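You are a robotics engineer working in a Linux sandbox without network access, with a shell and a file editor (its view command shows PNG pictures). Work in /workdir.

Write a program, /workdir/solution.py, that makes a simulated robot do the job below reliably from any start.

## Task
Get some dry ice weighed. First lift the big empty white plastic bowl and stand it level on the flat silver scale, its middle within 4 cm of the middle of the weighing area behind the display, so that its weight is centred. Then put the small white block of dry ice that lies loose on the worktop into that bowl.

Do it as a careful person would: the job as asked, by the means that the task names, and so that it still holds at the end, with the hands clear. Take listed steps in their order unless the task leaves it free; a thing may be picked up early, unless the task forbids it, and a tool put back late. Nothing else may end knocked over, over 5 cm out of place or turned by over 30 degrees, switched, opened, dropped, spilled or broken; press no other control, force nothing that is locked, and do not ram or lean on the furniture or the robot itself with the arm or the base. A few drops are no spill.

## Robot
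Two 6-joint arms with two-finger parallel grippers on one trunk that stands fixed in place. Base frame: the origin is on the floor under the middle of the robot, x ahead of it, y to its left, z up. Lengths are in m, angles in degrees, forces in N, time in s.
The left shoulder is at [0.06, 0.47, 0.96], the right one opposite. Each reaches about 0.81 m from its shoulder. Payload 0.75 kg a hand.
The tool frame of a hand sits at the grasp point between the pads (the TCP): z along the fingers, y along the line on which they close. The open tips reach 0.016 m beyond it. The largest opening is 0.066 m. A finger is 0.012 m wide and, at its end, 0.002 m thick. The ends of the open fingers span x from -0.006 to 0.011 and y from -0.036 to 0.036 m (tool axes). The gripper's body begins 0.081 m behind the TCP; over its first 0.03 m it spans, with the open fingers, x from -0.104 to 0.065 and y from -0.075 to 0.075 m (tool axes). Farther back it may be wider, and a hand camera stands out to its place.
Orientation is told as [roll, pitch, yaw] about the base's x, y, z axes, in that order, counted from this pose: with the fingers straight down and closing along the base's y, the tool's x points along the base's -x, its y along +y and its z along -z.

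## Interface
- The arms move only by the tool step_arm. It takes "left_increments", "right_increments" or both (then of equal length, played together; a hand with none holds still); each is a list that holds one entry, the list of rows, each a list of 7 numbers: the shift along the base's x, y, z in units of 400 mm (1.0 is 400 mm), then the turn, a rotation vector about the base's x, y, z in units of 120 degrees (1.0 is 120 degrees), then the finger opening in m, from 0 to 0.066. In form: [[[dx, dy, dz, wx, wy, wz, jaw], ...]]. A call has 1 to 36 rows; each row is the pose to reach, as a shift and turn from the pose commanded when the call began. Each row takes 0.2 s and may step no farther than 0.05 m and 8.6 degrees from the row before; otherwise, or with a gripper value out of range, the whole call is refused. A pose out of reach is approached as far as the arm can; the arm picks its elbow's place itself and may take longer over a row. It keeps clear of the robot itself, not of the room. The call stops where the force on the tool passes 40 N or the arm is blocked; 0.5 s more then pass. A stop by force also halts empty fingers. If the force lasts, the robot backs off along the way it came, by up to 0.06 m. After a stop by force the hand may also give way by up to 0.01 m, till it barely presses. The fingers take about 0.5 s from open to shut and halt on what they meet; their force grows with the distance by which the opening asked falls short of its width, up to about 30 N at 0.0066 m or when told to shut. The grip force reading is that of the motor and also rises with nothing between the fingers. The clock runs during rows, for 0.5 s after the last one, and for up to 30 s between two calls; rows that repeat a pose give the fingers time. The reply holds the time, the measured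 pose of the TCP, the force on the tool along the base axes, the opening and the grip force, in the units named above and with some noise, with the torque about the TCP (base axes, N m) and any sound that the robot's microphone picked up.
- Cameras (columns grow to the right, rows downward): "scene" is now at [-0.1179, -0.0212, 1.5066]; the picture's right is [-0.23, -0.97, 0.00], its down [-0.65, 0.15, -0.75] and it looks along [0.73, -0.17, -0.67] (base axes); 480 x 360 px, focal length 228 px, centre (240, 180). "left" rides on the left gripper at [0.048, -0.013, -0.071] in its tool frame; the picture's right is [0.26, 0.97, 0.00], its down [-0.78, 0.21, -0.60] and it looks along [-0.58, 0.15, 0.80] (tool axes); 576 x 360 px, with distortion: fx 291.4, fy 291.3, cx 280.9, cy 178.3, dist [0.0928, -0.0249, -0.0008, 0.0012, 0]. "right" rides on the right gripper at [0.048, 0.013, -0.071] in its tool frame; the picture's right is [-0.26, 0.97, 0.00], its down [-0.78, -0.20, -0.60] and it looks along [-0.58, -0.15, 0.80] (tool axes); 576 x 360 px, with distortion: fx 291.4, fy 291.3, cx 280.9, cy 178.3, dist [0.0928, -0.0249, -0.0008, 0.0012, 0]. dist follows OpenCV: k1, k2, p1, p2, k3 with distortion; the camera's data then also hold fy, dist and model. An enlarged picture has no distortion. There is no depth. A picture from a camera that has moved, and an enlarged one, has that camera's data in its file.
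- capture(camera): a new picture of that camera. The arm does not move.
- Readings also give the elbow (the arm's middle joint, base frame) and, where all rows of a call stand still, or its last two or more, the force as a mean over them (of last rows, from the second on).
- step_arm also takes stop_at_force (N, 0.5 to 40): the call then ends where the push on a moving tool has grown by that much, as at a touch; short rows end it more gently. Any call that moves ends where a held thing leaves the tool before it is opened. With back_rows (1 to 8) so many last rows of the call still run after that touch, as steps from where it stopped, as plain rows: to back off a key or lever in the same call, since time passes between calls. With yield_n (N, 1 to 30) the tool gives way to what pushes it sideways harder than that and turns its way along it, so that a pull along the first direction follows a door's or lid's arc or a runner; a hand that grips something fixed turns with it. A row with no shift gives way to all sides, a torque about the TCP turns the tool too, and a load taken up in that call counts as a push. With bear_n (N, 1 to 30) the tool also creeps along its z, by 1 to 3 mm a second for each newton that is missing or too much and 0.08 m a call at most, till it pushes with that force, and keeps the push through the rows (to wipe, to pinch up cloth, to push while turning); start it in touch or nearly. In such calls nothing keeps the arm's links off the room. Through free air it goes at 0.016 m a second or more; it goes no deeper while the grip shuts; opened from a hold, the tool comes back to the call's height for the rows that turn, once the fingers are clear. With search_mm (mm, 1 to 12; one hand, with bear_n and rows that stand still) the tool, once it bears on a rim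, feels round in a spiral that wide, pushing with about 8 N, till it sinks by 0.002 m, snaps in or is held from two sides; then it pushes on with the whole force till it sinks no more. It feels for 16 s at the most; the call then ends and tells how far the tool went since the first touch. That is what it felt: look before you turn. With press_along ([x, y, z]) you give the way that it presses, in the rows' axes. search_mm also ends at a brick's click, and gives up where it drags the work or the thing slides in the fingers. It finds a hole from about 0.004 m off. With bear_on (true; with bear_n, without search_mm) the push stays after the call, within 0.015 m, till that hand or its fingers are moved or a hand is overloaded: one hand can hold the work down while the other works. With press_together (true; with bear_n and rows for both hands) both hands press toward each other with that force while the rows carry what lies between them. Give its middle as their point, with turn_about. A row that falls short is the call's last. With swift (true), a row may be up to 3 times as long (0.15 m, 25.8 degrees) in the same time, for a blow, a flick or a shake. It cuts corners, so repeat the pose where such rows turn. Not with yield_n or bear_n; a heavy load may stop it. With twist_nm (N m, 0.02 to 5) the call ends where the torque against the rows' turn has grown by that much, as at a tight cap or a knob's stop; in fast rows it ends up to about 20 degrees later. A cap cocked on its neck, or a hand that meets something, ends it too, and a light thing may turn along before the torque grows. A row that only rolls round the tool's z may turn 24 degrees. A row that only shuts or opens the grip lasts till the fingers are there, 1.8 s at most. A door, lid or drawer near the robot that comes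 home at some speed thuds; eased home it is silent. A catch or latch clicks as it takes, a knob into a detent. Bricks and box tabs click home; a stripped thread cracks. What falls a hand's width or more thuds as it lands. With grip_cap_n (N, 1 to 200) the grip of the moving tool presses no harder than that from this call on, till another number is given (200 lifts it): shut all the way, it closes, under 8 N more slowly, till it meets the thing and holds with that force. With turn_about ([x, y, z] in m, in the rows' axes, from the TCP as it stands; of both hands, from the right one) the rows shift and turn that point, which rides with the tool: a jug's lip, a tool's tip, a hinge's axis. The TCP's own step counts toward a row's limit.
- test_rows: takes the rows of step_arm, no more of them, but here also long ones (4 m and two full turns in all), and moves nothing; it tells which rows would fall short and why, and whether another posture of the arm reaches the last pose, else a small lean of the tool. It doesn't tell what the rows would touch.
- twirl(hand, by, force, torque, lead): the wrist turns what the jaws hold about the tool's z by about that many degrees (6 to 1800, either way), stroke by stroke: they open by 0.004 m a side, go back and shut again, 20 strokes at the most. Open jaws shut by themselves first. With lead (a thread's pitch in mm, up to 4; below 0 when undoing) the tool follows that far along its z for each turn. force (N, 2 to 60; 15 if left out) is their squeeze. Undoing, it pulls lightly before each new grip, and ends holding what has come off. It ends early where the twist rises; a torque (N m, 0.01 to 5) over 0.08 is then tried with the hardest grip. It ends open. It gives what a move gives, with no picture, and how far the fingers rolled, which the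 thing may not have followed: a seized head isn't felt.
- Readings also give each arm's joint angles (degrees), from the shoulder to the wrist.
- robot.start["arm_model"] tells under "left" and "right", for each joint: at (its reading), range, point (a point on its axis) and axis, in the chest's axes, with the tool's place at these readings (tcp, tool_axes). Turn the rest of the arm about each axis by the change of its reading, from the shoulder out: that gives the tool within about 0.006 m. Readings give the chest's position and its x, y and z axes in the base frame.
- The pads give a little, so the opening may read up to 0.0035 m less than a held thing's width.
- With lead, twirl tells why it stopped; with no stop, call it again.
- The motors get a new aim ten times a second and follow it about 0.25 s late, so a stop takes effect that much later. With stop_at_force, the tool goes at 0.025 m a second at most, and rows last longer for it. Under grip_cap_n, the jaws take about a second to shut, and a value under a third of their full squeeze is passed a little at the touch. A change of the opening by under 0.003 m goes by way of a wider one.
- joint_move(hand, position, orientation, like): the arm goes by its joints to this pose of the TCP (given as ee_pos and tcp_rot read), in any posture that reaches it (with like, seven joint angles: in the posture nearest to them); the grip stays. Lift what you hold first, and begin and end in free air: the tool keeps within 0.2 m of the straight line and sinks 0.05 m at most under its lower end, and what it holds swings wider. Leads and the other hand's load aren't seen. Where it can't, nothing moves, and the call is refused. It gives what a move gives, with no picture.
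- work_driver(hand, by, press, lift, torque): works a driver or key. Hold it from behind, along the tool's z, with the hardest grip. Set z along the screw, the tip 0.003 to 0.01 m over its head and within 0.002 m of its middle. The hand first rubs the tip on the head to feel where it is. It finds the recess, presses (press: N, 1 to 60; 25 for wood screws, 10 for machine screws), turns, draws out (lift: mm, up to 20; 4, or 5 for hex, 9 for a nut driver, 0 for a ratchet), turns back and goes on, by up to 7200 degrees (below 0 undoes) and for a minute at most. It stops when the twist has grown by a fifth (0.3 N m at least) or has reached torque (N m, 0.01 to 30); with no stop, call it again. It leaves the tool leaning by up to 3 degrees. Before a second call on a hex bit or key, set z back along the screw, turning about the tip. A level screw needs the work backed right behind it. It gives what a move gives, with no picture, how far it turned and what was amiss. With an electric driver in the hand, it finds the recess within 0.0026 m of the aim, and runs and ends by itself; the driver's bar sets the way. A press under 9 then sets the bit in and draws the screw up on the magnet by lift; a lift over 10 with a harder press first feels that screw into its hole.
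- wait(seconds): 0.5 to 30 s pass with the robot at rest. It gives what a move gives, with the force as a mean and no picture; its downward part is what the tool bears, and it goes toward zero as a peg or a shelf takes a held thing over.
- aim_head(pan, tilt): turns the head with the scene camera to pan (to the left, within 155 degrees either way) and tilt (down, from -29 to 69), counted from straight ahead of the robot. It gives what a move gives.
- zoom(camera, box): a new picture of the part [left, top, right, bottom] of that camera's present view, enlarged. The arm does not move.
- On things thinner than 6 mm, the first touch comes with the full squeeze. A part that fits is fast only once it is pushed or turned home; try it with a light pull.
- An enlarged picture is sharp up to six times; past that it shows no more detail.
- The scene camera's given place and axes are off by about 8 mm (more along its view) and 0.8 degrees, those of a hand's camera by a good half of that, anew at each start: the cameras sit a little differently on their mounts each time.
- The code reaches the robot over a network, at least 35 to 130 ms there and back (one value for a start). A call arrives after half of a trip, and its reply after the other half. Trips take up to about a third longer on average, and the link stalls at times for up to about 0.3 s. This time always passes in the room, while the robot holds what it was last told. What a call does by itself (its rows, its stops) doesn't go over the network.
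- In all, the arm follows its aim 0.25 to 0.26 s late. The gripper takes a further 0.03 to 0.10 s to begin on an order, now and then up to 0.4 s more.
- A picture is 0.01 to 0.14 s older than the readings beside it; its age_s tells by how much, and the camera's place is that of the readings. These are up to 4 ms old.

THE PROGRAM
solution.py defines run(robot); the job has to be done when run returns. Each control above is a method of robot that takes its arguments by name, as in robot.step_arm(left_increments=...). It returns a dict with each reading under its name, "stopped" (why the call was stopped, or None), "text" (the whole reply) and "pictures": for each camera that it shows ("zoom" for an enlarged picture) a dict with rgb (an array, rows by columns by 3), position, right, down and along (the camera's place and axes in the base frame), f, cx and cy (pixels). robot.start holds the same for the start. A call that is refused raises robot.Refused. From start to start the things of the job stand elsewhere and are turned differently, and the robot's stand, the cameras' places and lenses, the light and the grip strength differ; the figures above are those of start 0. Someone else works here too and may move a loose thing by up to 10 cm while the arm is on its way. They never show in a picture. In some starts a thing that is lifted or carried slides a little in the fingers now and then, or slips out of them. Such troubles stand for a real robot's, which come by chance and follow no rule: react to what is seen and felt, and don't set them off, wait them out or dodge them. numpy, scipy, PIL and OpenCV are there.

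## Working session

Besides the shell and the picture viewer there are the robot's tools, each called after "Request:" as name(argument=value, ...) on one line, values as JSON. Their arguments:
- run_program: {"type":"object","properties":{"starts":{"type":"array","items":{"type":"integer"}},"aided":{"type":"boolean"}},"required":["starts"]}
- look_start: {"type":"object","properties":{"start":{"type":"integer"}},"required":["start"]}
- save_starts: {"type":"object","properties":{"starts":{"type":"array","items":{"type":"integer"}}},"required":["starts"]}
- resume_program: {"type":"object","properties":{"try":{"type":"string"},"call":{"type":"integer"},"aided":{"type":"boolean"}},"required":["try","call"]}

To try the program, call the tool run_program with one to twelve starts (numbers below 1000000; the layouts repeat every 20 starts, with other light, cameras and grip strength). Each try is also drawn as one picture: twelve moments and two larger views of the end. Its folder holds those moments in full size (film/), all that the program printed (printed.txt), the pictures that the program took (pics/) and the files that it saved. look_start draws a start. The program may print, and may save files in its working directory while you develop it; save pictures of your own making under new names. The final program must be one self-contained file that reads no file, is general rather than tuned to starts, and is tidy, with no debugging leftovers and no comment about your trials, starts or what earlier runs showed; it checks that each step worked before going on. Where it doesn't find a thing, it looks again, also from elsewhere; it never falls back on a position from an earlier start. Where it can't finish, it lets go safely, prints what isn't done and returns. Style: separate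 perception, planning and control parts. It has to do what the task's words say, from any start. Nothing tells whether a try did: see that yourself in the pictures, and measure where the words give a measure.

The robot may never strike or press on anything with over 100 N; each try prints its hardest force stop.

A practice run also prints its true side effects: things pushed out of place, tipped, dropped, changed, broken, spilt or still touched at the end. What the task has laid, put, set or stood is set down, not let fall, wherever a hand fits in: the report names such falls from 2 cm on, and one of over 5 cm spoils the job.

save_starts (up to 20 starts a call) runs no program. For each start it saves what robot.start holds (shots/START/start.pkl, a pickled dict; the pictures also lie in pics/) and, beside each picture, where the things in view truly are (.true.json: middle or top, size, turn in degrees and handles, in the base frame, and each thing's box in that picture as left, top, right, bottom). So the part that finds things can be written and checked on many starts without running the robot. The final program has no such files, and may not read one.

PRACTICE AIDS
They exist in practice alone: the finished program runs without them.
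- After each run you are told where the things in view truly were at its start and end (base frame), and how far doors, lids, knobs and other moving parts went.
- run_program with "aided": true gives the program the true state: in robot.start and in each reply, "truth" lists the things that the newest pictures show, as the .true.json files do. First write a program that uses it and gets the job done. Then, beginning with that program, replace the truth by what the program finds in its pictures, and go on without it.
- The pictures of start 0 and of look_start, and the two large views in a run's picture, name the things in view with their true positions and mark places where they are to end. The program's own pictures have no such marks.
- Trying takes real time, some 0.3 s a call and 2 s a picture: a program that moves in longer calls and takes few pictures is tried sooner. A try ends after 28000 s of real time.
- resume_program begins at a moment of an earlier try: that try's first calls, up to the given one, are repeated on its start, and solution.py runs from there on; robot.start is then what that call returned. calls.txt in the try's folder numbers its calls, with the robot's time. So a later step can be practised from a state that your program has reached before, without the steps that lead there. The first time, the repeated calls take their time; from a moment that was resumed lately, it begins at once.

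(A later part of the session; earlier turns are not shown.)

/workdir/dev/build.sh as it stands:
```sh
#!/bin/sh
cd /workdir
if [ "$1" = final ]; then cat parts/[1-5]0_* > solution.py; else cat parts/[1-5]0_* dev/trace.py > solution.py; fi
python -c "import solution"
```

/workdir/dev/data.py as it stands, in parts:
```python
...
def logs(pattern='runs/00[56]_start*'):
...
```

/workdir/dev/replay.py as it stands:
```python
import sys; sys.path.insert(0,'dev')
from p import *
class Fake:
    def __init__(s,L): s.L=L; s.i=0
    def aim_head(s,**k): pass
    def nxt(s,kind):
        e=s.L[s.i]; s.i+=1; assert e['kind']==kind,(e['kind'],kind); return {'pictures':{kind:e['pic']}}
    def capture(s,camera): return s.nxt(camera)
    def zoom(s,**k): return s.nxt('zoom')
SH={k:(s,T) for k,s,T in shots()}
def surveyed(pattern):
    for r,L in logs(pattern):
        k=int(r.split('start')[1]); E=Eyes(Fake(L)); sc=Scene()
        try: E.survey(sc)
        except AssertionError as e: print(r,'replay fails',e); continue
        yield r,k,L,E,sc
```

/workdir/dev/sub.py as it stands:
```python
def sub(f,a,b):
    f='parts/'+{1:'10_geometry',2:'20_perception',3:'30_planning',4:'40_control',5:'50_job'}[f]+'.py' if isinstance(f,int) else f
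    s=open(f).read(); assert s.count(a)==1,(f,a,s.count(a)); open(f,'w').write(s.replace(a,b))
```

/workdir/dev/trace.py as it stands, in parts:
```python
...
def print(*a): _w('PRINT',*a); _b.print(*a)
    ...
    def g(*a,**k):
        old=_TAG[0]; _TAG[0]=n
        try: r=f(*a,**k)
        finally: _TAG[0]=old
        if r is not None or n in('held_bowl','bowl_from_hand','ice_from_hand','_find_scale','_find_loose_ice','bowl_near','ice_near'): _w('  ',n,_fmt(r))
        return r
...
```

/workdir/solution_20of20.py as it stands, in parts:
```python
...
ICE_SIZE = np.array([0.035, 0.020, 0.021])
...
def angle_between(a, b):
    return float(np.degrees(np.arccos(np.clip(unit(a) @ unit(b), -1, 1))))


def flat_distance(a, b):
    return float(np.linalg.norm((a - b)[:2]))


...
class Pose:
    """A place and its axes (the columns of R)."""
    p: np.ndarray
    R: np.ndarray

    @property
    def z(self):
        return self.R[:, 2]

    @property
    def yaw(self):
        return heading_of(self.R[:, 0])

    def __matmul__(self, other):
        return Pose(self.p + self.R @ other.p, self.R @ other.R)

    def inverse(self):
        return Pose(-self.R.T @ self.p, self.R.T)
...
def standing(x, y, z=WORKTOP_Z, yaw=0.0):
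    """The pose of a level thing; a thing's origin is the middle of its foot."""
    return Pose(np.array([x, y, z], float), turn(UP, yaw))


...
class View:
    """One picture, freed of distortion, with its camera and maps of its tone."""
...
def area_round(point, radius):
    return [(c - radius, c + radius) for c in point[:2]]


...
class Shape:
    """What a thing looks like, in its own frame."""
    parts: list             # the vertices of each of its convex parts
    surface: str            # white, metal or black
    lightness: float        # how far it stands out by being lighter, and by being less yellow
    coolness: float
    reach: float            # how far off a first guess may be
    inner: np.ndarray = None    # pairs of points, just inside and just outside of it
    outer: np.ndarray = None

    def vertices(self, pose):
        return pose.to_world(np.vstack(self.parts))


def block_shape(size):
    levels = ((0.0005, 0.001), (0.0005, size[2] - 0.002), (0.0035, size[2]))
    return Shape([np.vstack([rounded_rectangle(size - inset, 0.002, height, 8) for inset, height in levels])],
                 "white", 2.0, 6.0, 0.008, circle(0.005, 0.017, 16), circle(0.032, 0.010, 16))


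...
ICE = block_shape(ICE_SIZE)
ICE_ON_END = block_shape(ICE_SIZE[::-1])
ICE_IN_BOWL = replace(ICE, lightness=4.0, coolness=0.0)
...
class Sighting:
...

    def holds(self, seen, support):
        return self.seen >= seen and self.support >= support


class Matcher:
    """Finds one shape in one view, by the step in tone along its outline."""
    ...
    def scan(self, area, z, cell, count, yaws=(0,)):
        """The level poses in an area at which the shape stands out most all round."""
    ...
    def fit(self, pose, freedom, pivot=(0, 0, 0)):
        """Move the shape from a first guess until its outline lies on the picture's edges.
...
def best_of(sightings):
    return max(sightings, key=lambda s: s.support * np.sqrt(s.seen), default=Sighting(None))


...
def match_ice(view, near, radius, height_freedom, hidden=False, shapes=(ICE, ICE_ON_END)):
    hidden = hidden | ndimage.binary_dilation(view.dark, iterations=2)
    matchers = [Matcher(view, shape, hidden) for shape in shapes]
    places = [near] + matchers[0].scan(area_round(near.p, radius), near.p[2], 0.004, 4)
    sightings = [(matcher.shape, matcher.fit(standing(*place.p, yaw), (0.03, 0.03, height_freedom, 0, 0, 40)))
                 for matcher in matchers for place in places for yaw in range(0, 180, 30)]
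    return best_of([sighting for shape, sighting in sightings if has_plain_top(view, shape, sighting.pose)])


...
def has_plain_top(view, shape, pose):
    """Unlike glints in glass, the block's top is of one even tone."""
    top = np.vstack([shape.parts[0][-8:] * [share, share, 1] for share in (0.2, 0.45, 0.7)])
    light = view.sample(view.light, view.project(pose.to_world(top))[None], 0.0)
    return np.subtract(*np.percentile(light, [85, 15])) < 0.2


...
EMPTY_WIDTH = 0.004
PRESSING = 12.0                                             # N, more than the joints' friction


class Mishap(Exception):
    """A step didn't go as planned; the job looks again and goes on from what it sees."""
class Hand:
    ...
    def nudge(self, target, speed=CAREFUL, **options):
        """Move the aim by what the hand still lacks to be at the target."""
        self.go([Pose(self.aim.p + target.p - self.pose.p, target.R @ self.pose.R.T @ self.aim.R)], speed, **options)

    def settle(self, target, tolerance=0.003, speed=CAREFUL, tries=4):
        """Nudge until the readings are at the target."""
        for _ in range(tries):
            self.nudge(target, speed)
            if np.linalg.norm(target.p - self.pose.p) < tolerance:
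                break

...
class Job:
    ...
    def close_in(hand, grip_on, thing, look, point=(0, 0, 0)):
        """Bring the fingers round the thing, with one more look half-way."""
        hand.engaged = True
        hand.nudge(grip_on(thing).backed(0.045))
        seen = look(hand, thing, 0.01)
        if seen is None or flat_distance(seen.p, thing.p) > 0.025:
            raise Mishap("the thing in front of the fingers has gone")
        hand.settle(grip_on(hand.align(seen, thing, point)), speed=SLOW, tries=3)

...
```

```bash
cd /workdir && cp solution_20of20.py solution.py && sed -n '/^3[0-9] /,/^7[6-9] /p' runs/017_start112/trace.txt | grep -v "match_" | cut -c1-230 | head -70
```

```text
30  r 29.0 [0.249, -0.1963, 0.9736] [-18.6, -2.0, 113.0] F [-6.6, -9.2, -6.0] w 0.0109 31.2 ([0.324, -0.156, 0.975], 2) ([0.383, 0.112, 0.911], 0) 
31 pic 15 zoom held_bowl
   held_bowl P([335, -166, 941] yaw 23 tilt 1.3)
32 pic 16 zoom scale_near
   scale_near P([360, -48, 900] yaw 90 tilt 0.0)
33  r 30.6 [0.2572, -0.1527, 0.9723] [-17.2, -1.8, 119.4] F [-5.9, -11.1, -5.2] w 0.011 31.3 ([0.328, -0.104, 0.972], 2) ([0.383, 0.112, 0.911], 0) 
34 pic 17 zoom held_bowl
   held_bowl P([344, -111, 937] yaw 29 tilt 1.7)
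35  r 32.1 [0.2571, -0.1071, 0.9721] [-17.6, -2.8, 127.3] F [-4.8, -12.4, -3.3] w 0.0109 31.3 ([0.321, -0.048, 0.973], 2) ([0.383, 0.112, 0.911], 0) 
36 pic 18 zoom held_bowl
   held_bowl P([336, -52, 938] yaw 37 tilt 1.0)
37  r 33.3 [0.2794, -0.0871, 0.9729] [-17.9, -4.1, 135.4] F [-7.2, -11.7, -4.0] w 0.0109 31.1 ([0.337, -0.02, 0.975], 3) ([0.383, 0.112, 0.911], 0) 
38 pic 19 zoom held_bowl
   held_bowl P([353, -23, 938] yaw 45 tilt 0.5)
39 set_down r 34.4 [0.2796, -0.0865, 0.9703] [-17.6, -4.2, 135.1] F [-2.5, -3.3, 1.8] w 0.0109 30.5 ([0.337, -0.019, 0.972], 3) ([0.383, 0.112, 0.911], 0) 
40 set_down r 35.2 [0.2794, -0.0873, 0.9688] [-17.3, -4.1, 135.1] F [0.5, 0.4, 3.1] w 0.0109 30.5 ([0.337, -0.02, 0.97], 3) ([0.383, 0.112, 0.911], 0) 
41 set_down r 37.2 [0.2772, -0.089, 0.954] [-16.8, -3.9, 135.0] F [-3.5, -6.5, -4.6] w 0.0107 30.7 ([0.336, -0.022, 0.958], 3) ([0.383, 0.112, 0.911], 0) stopped in row 7 (right hand): the force on the tool changed by as much as w
42 release r 39.0 [0.2772, -0.0891, 0.954] [-16.7, -3.9, 135.0] F [-0.8, -0.4, -0.3] w 0.0517 0.0 ([0.337, -0.022, 0.955], 1) ([0.383, 0.112, 0.911], 0) 
43 fly r 41.3 [0.2663, -0.1078, 1.0365] [-14.9, -3.4, 134.8] F [-0.6, 0.5, -8.5] w 0.0517 0.0 ([0.337, -0.022, 0.955], 1) ([0.383, 0.112, 0.911], 0) 
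44 travel r 46.6 [0.2133, -0.4381, 1.1777] [-0.9, 0.6, 0.0] F [6.5, 2.7, 6.7] w 0.066 0.1 ([0.337, -0.022, 0.955], 1) ([0.383, 0.112, 0.911], 0) 
46 pic 20 scene 
47 pic 21 zoom _find_bowl
   _find_bowl (, P([335, -29, 934] yaw -0 tilt 0.8))
48 pic 22 zoom _find_scale
   _find_scale P([359, -49, 900] yaw 90 tilt 0.0)
49 pic 23 zoom ice_near
   ice_near P([393, 107, 900] yaw 83 tilt 0.0)
   _find_loose_ice P([393, 107, 900] yaw 83 tilt 0.0)
   plan_ice_pick IcePlan(left q2 p-21 r0 cl 29)
50 travel l 54.4 [0.4008, 0.1604, 0.9959] [-0.1, -20.8, -96.7] F [2.0, -1.8, 5.6] w 0.0657 0.0 ([0.337, -0.022, 0.955], 1) ([0.383, 0.112, 0.911], 0) 
51 pic 24 left ice_from_hand
   ice_from_hand P([385, 118, 891] yaw 80 tilt 0.0)
52 pic 25 zoom ice_near
   ice_near P([393, 107, 900] yaw 82 tilt 0.0)
   plan_ice_pick IcePlan(left q2 p-21 r0 cl 29)
   plan_ice_release Landing(P([341, -26, 948] yaw -17 tilt 175.0) yaw -100)
53  l 57.6 [0.3869, 0.1341, 0.9548] [-0.1, -20.9, -99.4] F [1.8, -0.4, 5.7] w 0.0522 0.0 ([0.337, -0.022, 0.955], 1) ([0.383, 0.112, 0.911], 0) 
54 pic 26 left ice_from_hand
   ice_from_hand P([391, 103, 896] yaw -8 tilt 0.0)
55  l 61.1 [0.379, 0.1157, 0.9158] [-0.7, -22.5, 174.4] F [-20.9, 20.1, 10.4] w 0.0529 2.5 ([0.331, -0.029, 0.955], 1) ([0.377, 0.113, 0.911], 0) 
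56  l 62.2 [0.3799, 0.114, 0.9159] [-0.5, -21.6, 173.2] F [-6.3, 3.4, 27.9] w 0.0536 4.5 ([0.331, -0.031, 0.955], 1) ([0.377, 0.113, 0.911], 0) 
57  l 63.2 [0.3801, 0.1137, 0.9159] [-0.1, -21.1, 173.0] F [-5.6, 3.5, 37.6] w 0.054 6.1 ([0.33, -0.031, 0.955], 1) ([0.377, 0.113, 0.911], 0) 
58 grasp l 64.1 [0.3851, 0.1115, 0.9168] [0.9, -20.4, 169.4] F [-19.4, 15.1, 0.6] w 0.0521 0.5 ([0.33, -0.031, 0.955], 1) ([0.377, 0.113, 0.911], 0) 
59 grasp l 65.6 [0.3871, 0.1115, 0.9162] [0.9, -20.3, 169.3] F [-13.6, 11.7, -0.6] w 0.0344 31.2 ([0.33, -0.031, 0.955], 1) ([0.379, 0.113, 0.912], 5) 
60 fly l 72.8 [0.3326, -0.0166, 1.0315] [14.6, 8.4, 163.8] F [-12.9, 20.8, -9.3] w 0.0344 30.6 ([0.33, -0.031, 0.955], 1) ([0.328, -0.016, 1.024], 33) 
61 pic 27 zoom bowl_near
   bowl_near P([342, -39, 919] yaw 0 tilt 0.0)
62 pic 28 left bowl_from_hand
   bowl_from_hand P([338, -39, 929] yaw -0 tilt 1.0)
   plan_ice_release Landing(P([341, -26, 948] yaw -17 tilt 174.9) yaw -100)
63  l 74.3 [0.3235, -0.0269, 1.0367] [15.3, 9.1, 163.1] F [-10.6, 20.5, -7.4] w 0.0344 30.7 ([0.33, -0.031, 0.955], 1) ([0.319, -0.026, 1.029], 34) 
64 set_down l 75.9 [0.3208, -0.0292, 0.959] [5.3, -0.9, 162.9] F [-14.5, 25.9, -8.3] w 0.0344 30.7 ([0.33, -0.031, 0.955], 1) ([0.315, -0.027, 0.952], 21) 
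65 set_down l 77.3 [0.3208, -0.0292, 0.9603] [5.3, -1.0, 162.8] F [-12.4, 23.1, -6.5] w 0.0344 30.8 ([0.33, -0.031, 0.955], 1) ([0.315, -0.027, 0.954], 21) stopped in row 4 (left hand): the force on the tool changed by as much as 
66 set_down l 78.5 [0.3212, -0.0293, 0.9663] [5.2, -0.9, 162.7] F [-14.1, 26.1, -7.0] w 0.0344 30.8 ([0.33, -0.031, 0.955], 1) ([0.315, -0.027, 0.96], 21) stopped in row 3 (left hand): the force on the tool changed by as much as w
67 set_down l 80.5 [0.3212, -0.0295, 0.9393] [4.9, -1.2, 162.9] F [12.3, -22.1, 12.6] w 0.0344 30.8 ([0.33, -0.031, 0.955], 1) ([0.317, -0.027, 0.936], 7) 
68 release l 82.4 [0.3201, -0.0289, 0.9402] [4.8, -1.5, 162.8] F [-9.2, 17.6, -2.9] w 0.0483 0.2 ([0.331, -0.029, 0.955], 1) ([0.317, -0.025, 0.935], 1) 
69 fly l 84.7 [0.3212, -0.033, 1.0402] [18.6, 11.7, 164.3] F [12.5, -22.5, 6.9] w 0.0486 0.1 ([0.331, -0.029, 0.955], 1) ([0.317, -0.025, 0.935], 1) 
70 travel l 92.1 [0.2129, 0.4372, 1.1759] [0.7, 1.3, -0.1] F [7.6, -3.2, 7.2] w 0.0654 0.1 ([0.331, -0.029, 0.955], 1) ([0.317, -0.025, 0.935], 1) 
72 pic 29 scene 
73 pic 30 zoom _find_bowl
   _find_bowl (, P([330, -36, 934] yaw -0 tilt 0.7))
74 pic 31 zoom _find_scale
   _find_scale P([360, -49, 900] yaw 90 tilt 0.0)
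PRINT Done: the bowl stands centred on the scale, with the dry ice in it.
```

```bash
cd /workdir && cat > dev/t32.py <<'EOF'
from replay import *
import re
r,L=next(logs('runs/017_start112')); ims=[]
for i,near in((24,standing(.385,.118,.891,80)),(26,standing(.393,.107,.900,80))):
    e=L[i]; corr=np.zeros(3) if i==24 else np.array([.008,-.011,.009]); v=View(e['pic'],corr)
    hidden=ndimage.binary_dilation(v.dark,iterations=2)
    im=cv2.undistort(e['pic']['rgb'],np.array([[v.focal[0],0,v.centre[0]],[0,v.focal[1],v.centre[1]],[0,0,1]]),np.array(e['pic']['dist'])).copy()
    for nm,sh in(('flat',ICE),('end',ICE_ON_END)):
        M=Matcher(v,sh,hidden)
        for yaw in range(0,180,30):
            s=M.fit(standing(*near.p,yaw),(.03,.03,.02,0,0,40)); print(i,nm,yaw,(s.pose.p*1000).round(),round(s.pose.yaw),'%.2f %.2f'%(s.seen,s.support),has_plain_top(v,sh,s.pose))
    ims.append(im)
cv2.imwrite('/tmp/a.png',np.hstack(ims)[:,:,::-1])
EOF
python dev/t32.py; grep -h "match_ice" runs/017_start112/trace.txt
```

```text
24 flat 0 [393. 119. 890.] -5 1.00 0.41 False
24 flat 30 [386. 116. 895.] 84 1.00 1.00 True
24 flat 60 [386. 116. 895.] 85 1.00 1.00 True
24 flat 90 [386. 116. 895.] 85 1.00 1.00 True
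24 flat 120 [386. 116. 895.] 85 1.00 1.00 True
24 flat 150 [386. 116. 894.] 86 1.00 1.00 True
24 end 0 [386. 120. 891.] -5 1.00 1.00 True
24 end 30 [386. 120. 891.] -2 1.00 0.96 True
24 end 60 [386. 120. 891.] 84 1.00 1.00 True
24 end 90 [386. 120. 891.] 85 1.00 1.00 True
24 end 120 [386. 120. 891.] 86 1.00 1.00 True
24 end 150 [386. 120. 891.] 173 1.00 1.00 True
26 flat 0 [394.  71. 849.] -7 1.00 0.55 False
26 flat 30 [392. 102. 904.] 82 0.86 1.00 True
26 flat 60 [392. 104. 907.] 84 0.82 1.00 True
26 flat 90 [392. 104. 907.] 84 0.82 1.00 True
26 flat 120 [392. 104. 907.] 85 0.82 1.00 True
26 flat 150 [396.  83. 872.] 125 1.00 0.30 True
26 end 0 [392. 103. 895.] -5 0.89 0.99 True
26 end 30 [392. 104. 896.] -4 0.88 0.92 True
26 end 60 [392. 104. 897.] 81 0.87 0.92 True
26 end 90 [392. 104. 897.] 85 0.87 0.85 True
26 end 120 [392. 104. 897.] 85 0.86 0.85 True
26 end 150 [392. 103. 895.] 174 0.93 0.98 True
   match_ice S(P([431, -272, 919] yaw 98 tilt 0.0) seen 1.00 sup 0.21)
   match_ice S(P([391, 107, 902] yaw 83 tilt 0.0) seen 1.00 sup 0.99)
   match_ice S(P([337, -67, 937] yaw 34 tilt 0.0) seen 1.00 sup 0.17)
   match_ice S(P([389, 106, 904] yaw 83 tilt 0.0) seen 0.78 sup 1.00)
   match_ice S(P([385, 118, 891] yaw 80 tilt 0.0) seen 1.00 sup 1.00)
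   match_ice S(P([389, 106, 904] yaw 82 tilt 0.0) seen 0.81 sup 1.00)
   match_ice S(P([391, 103, 896] yaw 172 tilt 0.0) seen 0.93 sup 0.97)
   match_ice S(P([317, -31, 936] yaw 73 tilt 0.0) seen 1.00 sup 0.83)
```

View /tmp/a.png

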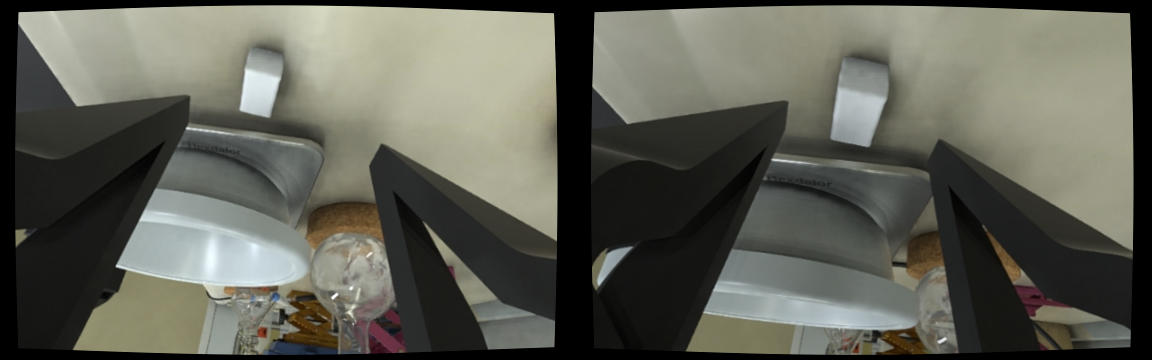

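```bash
cd /workdir && cat > /tmp/e.py <<'EOF'
import sys; sys.path.insert(0,'dev')
from sub import sub
sub(2,'''    outer: np.ndarray = None

    def vertices''','''    outer: np.ndarray = None
    symmetry: float = 180.0     # a turn after which it looks the same

    def vertices''')
sub(2,'''ICE_ON_END = block_shape(ICE_SIZE[::-1])''','''ICE_ON_END = replace(block_shape(ICE_SIZE[::-1]), symmetry=90.0)''')
sub(2,'''    def holds(self, seen, support):''','''    @property
    def worth(self):
        return self.support * np.sqrt(self.seen)

    def holds(self, seen, support):''')
sub(2,'''key=lambda s: s.support * np.sqrt(s.seen), default''','''key=lambda sighting: sighting.worth, default''')
sub(2,'''    hidden = hidden | ndimage.binary_dilation(view.dark, iterations=2)
    matchers = [Matcher(view, shape, hidden) for shape in shapes]
    places = [near] + matchers[0].scan(area_round(near.p, radius), near.p[2], 0.004, 4)
    sightings = [(matcher.shape, matcher.fit(standing(*place.p, yaw), (0.03, 0.03, height_freedom, 0, 0, 40)))
                 for matcher in matchers for place in places for yaw in range(0, 180, 30)]
    return best_of([sighting for shape, sighting in sightings if has_plain_top(view, shape, sighting.pose)])
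''','''    """From some sides a lying block has the outline of one on end, so a later shape must fit clearly better."""
    hidden = hidden | ndimage.binary_dilation(view.dark, iterations=2)
    matchers = [Matcher(view, shape, hidden) for shape in shapes]
    places = [near] + matchers[0].scan(area_round(near.p, radius), near.p[2], 0.004, 4)
    best = Sighting(None)
    for shape, matcher in zip(shapes, matchers):
        yaws = near.yaw + np.arange(15 - shape.symmetry / 2, shape.symmetry / 2, 30)
        sightings = [matcher.fit(standing(*place.p, yaw), (0.03, 0.03, height_freedom, 0, 0, 40))
                     for place in places for yaw in yaws]
        found = best_of([sighting for sighting in sightings if has_plain_top(view, shape, sighting.pose)])
        if found.worth > 1.2 * best.worth:
            best = found
    return best
''')
sub(4,'''        """Nudge until the readings are at the target."""
        for _ in range(tries):
            self.nudge(target, speed)
            if np.linalg.norm(target.p - self.pose.p) < tolerance:
''','''        """Nudge until the readings are at the target, or the hand bears on something."""
        for _ in range(tries):
            self.nudge(target, speed)
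            if np.linalg.norm(target.p - self.pose.p) < tolerance or self.upward_force > BEARING:
''')
sub(4,'''PRESSING = 12.0                                             # N, more than the joints' friction
''','''PRESSING, BEARING = 12.0, 20.0                              # N, likely and surely more than the joints' friction
''')
sub(5,'''        if seen is None or flat_distance(seen.p, thing.p) > 0.025:
            raise Mishap("the thing in front of the fingers has gone")
''','''        if seen is None or flat_distance(seen.p, thing.p) > 0.025 or angle_between(seen.R[:, 0], thing.R[:, 0]) > 20:
            raise Mishap("the thing in front of the fingers has moved")
''')
EOF
python /tmp/e.py && dev/build.sh && cat > dev/t33.py <<'EOF'
from replay import *
import re, solution as S
from multiprocessing import Pool
def job(a):
    r,L=a; tr=open('runs/'+r+'/trace.txt').read(); o=[]
    for m in re.finditer(r'pic (\d+) \w+ ice_from_hand\n   match_ice S\(P\(\[(.*?)\] yaw (\S+) .*?seen (\S+) sup (\S+)\)',tr):
        e=L[int(m[1])]; v=View(e['pic']); near=standing(*np.array(eval(m[2]))/1000,float(m[3]))
        f=match_ice(v,near,.03,.02,shapes=(ICE,)); g=match_ice(v,near,.03,.02,shapes=(ICE_ON_END,))
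        o.append('%.2f/%.2f%s'%(f.worth,g.worth,'!' if g.worth>1.2*f.worth else '*' if g.worth>f.worth else ''))
    for m in re.finditer(r'pic (\d+) \w+ ice_near\n   match_ice S\(P\(\[(.*?)\] yaw (\S+) .*?seen (\S+) sup (\S+)\)\n   ice_near P',tr):
        e=L[int(m[1])]; v=View(e['pic']); near=standing(*np.array(eval(m[2]))/1000,float(m[3]))
        f=match_ice(v,near,.02,.015,shapes=(ICE,)); g=match_ice(v,near,.02,.015,shapes=(ICE_ON_END,))
        o.append('h%.2f/%.2f%s'%(f.worth,g.worth,'!' if g.worth>1.2*f.worth else '*' if g.worth>f.worth else ''))
    return r+' '+' '.join(o)
with Pool(2) as P:
    for s in P.imap(job,logs(sys.argv[1])): print(s)
EOF
python dev/t33.py 'runs/01[12347]*' | cut -c10-
```

```text
40 1.00/0.87 1.00/0.80 h1.00/1.00 h1.00/1.00* h1.00/1.00*
41 1.00/0.00 1.00/0.08 h1.00/0.51 h1.00/0.51 h1.00/0.51
42 0.98/0.78 1.00/0.89 h1.00/0.49 h1.00/0.48 h1.00/0.49
43 1.00/0.72 1.00/0.18 h1.00/0.45 h1.00/0.46 h1.00/0.46
44 0.96/0.87 0.93/0.59 h1.00/0.54 h1.00/0.55 h1.00/0.55
45 1.00/0.80 1.00/0.79 h1.00/0.54 h1.00/0.54 h1.00/0.53
46 1.00/0.89 1.00/0.79 h1.00/1.00 h1.00/1.00 h1.00/1.00
47 1.00/0.86 1.00/0.85 h1.00/0.47 h1.00/0.47 h1.00/0.47
48 0.96/0.59 0.94/0.78 0.89/0.79 h1.00/0.46
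49 1.00/1.00 1.00/0.77 h1.00/0.52 h1.00/0.52 h1.00/0.51
50 1.00/0.45 1.00/0.61 1.00/0.72 1.00/0.73 h1.00/0.44 h0.92/0.44 h0.92/0.44 h0.96/0.45
51 1.00/0.86 1.00/0.61 1.00/0.85 1.00/0.67 h1.00/0.52 h0.91/0.00 h1.00/0.53 h1.00/0.54 h1.00/0.55
60 1.00/0.48 0.99/0.71 h1.00/1.00* h1.00/1.00* h1.00/1.00* h1.00/1.00*
61 1.00/0.00 1.00/0.41 h1.00/0.53 h1.00/0.53 h1.00/0.51
62 1.00/0.79 1.00/0.88 h1.00/0.48 h1.00/0.48 h1.00/0.50 h1.00/0.49
63 1.00/0.74 0.89/0.00 h1.00/0.47 h1.00/0.47 h1.00/0.46 h1.00/0.47 h1.00/0.46 h1.00/0.47
64 1.00/0.89 0.99/0.65 0.97/1.00* 1.00/0.94 h1.00/0.55 h1.00/0.56 h1.00/0.55 h1.00/0.48 h1.00/0.47
65 0.98/0.63 1.00/0.80 0.95/0.46 1.00/0.59 1.00/0.56 1.00/0.53 1.00/0.66 h1.00/0.57 h1.00/0.59 h1.00/0.54 h0.88/0.84 h0.87/0.83
66 1.00/0.90 1.00/0.88 h1.00/1.00 h1.00/1.00 h1.00/1.00
67 1.00/0.90 1.00/0.85 h1.00/0.45 h1.00/0.46 h1.00/0.45
68 1.00/0.56 1.00/0.68 1.00/0.88 1.00/0.89 h1.00/0.47 h0.88/0.45 h1.00/0.45 h1.00/0.45 h1.00/0.45 h1.00/0.44
69 0.56/0.32 1.00/0.86 1.00/0.87 h1.00/0.51 h1.00/0.00 h1.00/0.52 h1.00/0.53 h1.00/0.52
70 1.00/0.47 1.00/0.48 1.00/0.86 1.00/0.83 h1.00/0.42 h0.94/0.43 h0.95/0.44 h1.00/0.44
71 1.00/1.00 1.00/0.83 0.99/1.00* 1.00/0.55 h1.00/0.52 h1.00/0.00 h1.00/0.52 h0.85/0.48 h1.00/0.52 h1.00/0.50
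72 0.97/0.98* 0.89/0.84 0.87/0.00 0.83/0.53 h1.00/0.39 h0.78/0.47 h0.78/0.47 h0.70/0.46 h0.70/0.47
73 1.00/0.89 1.00/0.58 1.00/0.89 1.00/0.88 h1.00/0.53 h1.00/0.53 h1.00/0.53 h0.74/0.56 h0.72/0.54
74 1.00/0.88 0.99/0.86 1.00/0.84 1.00/0.75 h1.00/0.48 h1.00/0.49 h1.00/0.46 h1.00/0.37 h1.00/0.39
75 1.00/0.88 1.00/0.82 0.98/0.49 1.00/0.71 h1.00/0.46 h1.00/0.46 h1.00/0.46 h1.00/0.46 h1.00/0.46
76 0.88/0.69 0.84/0.74 0.98/0.95 0.91/0.75 h1.00/0.45 h1.00/0.44 h1.00/0.45 h1.00/0.44 h1.00/0.45
77 0.99/0.89 1.00/0.80 0.90/0.80 0.94/0.60 h1.00/0.53 h1.00/0.52 h1.00/0.53 h0.98/0.47 h0.98/0.49
112 1.00/1.00* 0.91/0.94* h0.99/0.00 h0.96/0.47 h0.98/0.46
```

```bash
cd /workdir && cat > dev/near.py <<'EOF'
# near-miss report of aided dev runs: unintended moves (mm) of bowl/ice while not held, forces, falls
import sys,re,glob,numpy as np
pat=re.compile(r"^(\d+) (\w*) ([lr]) (\S+) (\[.*?\]) (\[.*?\]) F (\[.*?\]) w (\S+) (\S+) (\(\[.*?\], \d+\))? ?(\(\[.*?\], \d+\))?")
for d in sorted(glob.glob(sys.argv[1]),key=lambda s:int(s.split('start')[1])):
    T=open(d+'/trace.txt').read(); R=[]
    for l in T.splitlines():
        m=pat.match(l)
        if m:
            xs=[eval(x) for x in (m[10],m[11]) if x]
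            if len(xs)<2: continue
            R.append(dict(n=int(m[1]),tag=m[2],h=m[3],F=np.array(eval(m[7])),w=float(m[8]),b=np.array(xs[0][0]),bt=xs[0][1],i=np.array(xs[1][0]),it=xs[1][1]))
    held=None; out=[]; nb=ni=0; falls=[]; tiltmax=0
    for a,b in zip(R,R[1:]):
        db,di=1000*np.linalg.norm(b['b']-a['b']),1000*np.linalg.norm(b['i']-a['i'])
        if b['tag']=='grasp' and b['w']<.045 and b['w']>.004:
            held='b' if db>=0 and np.linalg.norm(b['b']-b['i'])>=0 and b['w']<.016 else 'i'; out.append('g%s%.0f'%(held,db if held=='b' else di)); continue
        if b['tag']=='release':
            if held: falls.append('%s%.0f'%(held,1000*(a[held][2]-b[held][2])))
            held=None; continue
        if held=='b': tiltmax=max(tiltmax,b['bt'])
        if held!='b' and db>1.8: out.append('BOWL%.0f@%d%s'%(db,b['n'],b['tag']))
        if held!='i' and di>1.8: out.append('ICE%.0f@%d%s'%(di,b['n'],b['tag']))
    f=max(R,key=lambda r:np.linalg.norm(r['F'])); z=max(R,key=lambda r:r['F'][2])
    print(d.split('start')[1],' '.join(out),'| falls',*falls,'| tilt',tiltmax,'| F %.0f@%d%s Fz %.0f@%d%s'%(np.linalg.norm(f['F']),f['n'],f['tag'],z['F'][2],z['n'],z['tag']),'|',*[x[:60] for x in re.findall(r'PRINT (?:Looking again, since|Not)(.*)',T)])
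EOF
python dev/near.py 'runs/017*'; python dev/near.py 'runs/013*'
```

```text
112 gb5 BOWL9@55 ICE6@55 BOWL2@56 gi2 | falls b3 i1 | tilt 7 | F 38@57 Fz 38@57 |
66 gb10 gi1 | falls b0 i6 | tilt 7 | F 21@72set_down Fz 9@2travel |
67 gb6 gi3 | falls b10 i6 | tilt 9 | F 29@67fly Fz 11@1travel |
68 gi2 gb5 gi2 | falls i0 b6 i2 | tilt 5 | F 27@90set_down Fz 9@2travel |  the bowl isn't where it was.
69 gb6 gi2 | falls b2 i4 | tilt 5 | F 30@78set_down Fz 10@2travel |  the hand's camera doesn't find the dry ice.
70 gi5 gb9 gi2 | falls i2 b0 i0 | tilt 5 | F 26@73 Fz 10@64travel |  the left hand lost its hold.
71 gi1 gb9 gb17 gi3 | falls i6 b1 b4 i0 | tilt 5 | F 23@38 Fz 10@2travel |  the left hand lost its hold.
```

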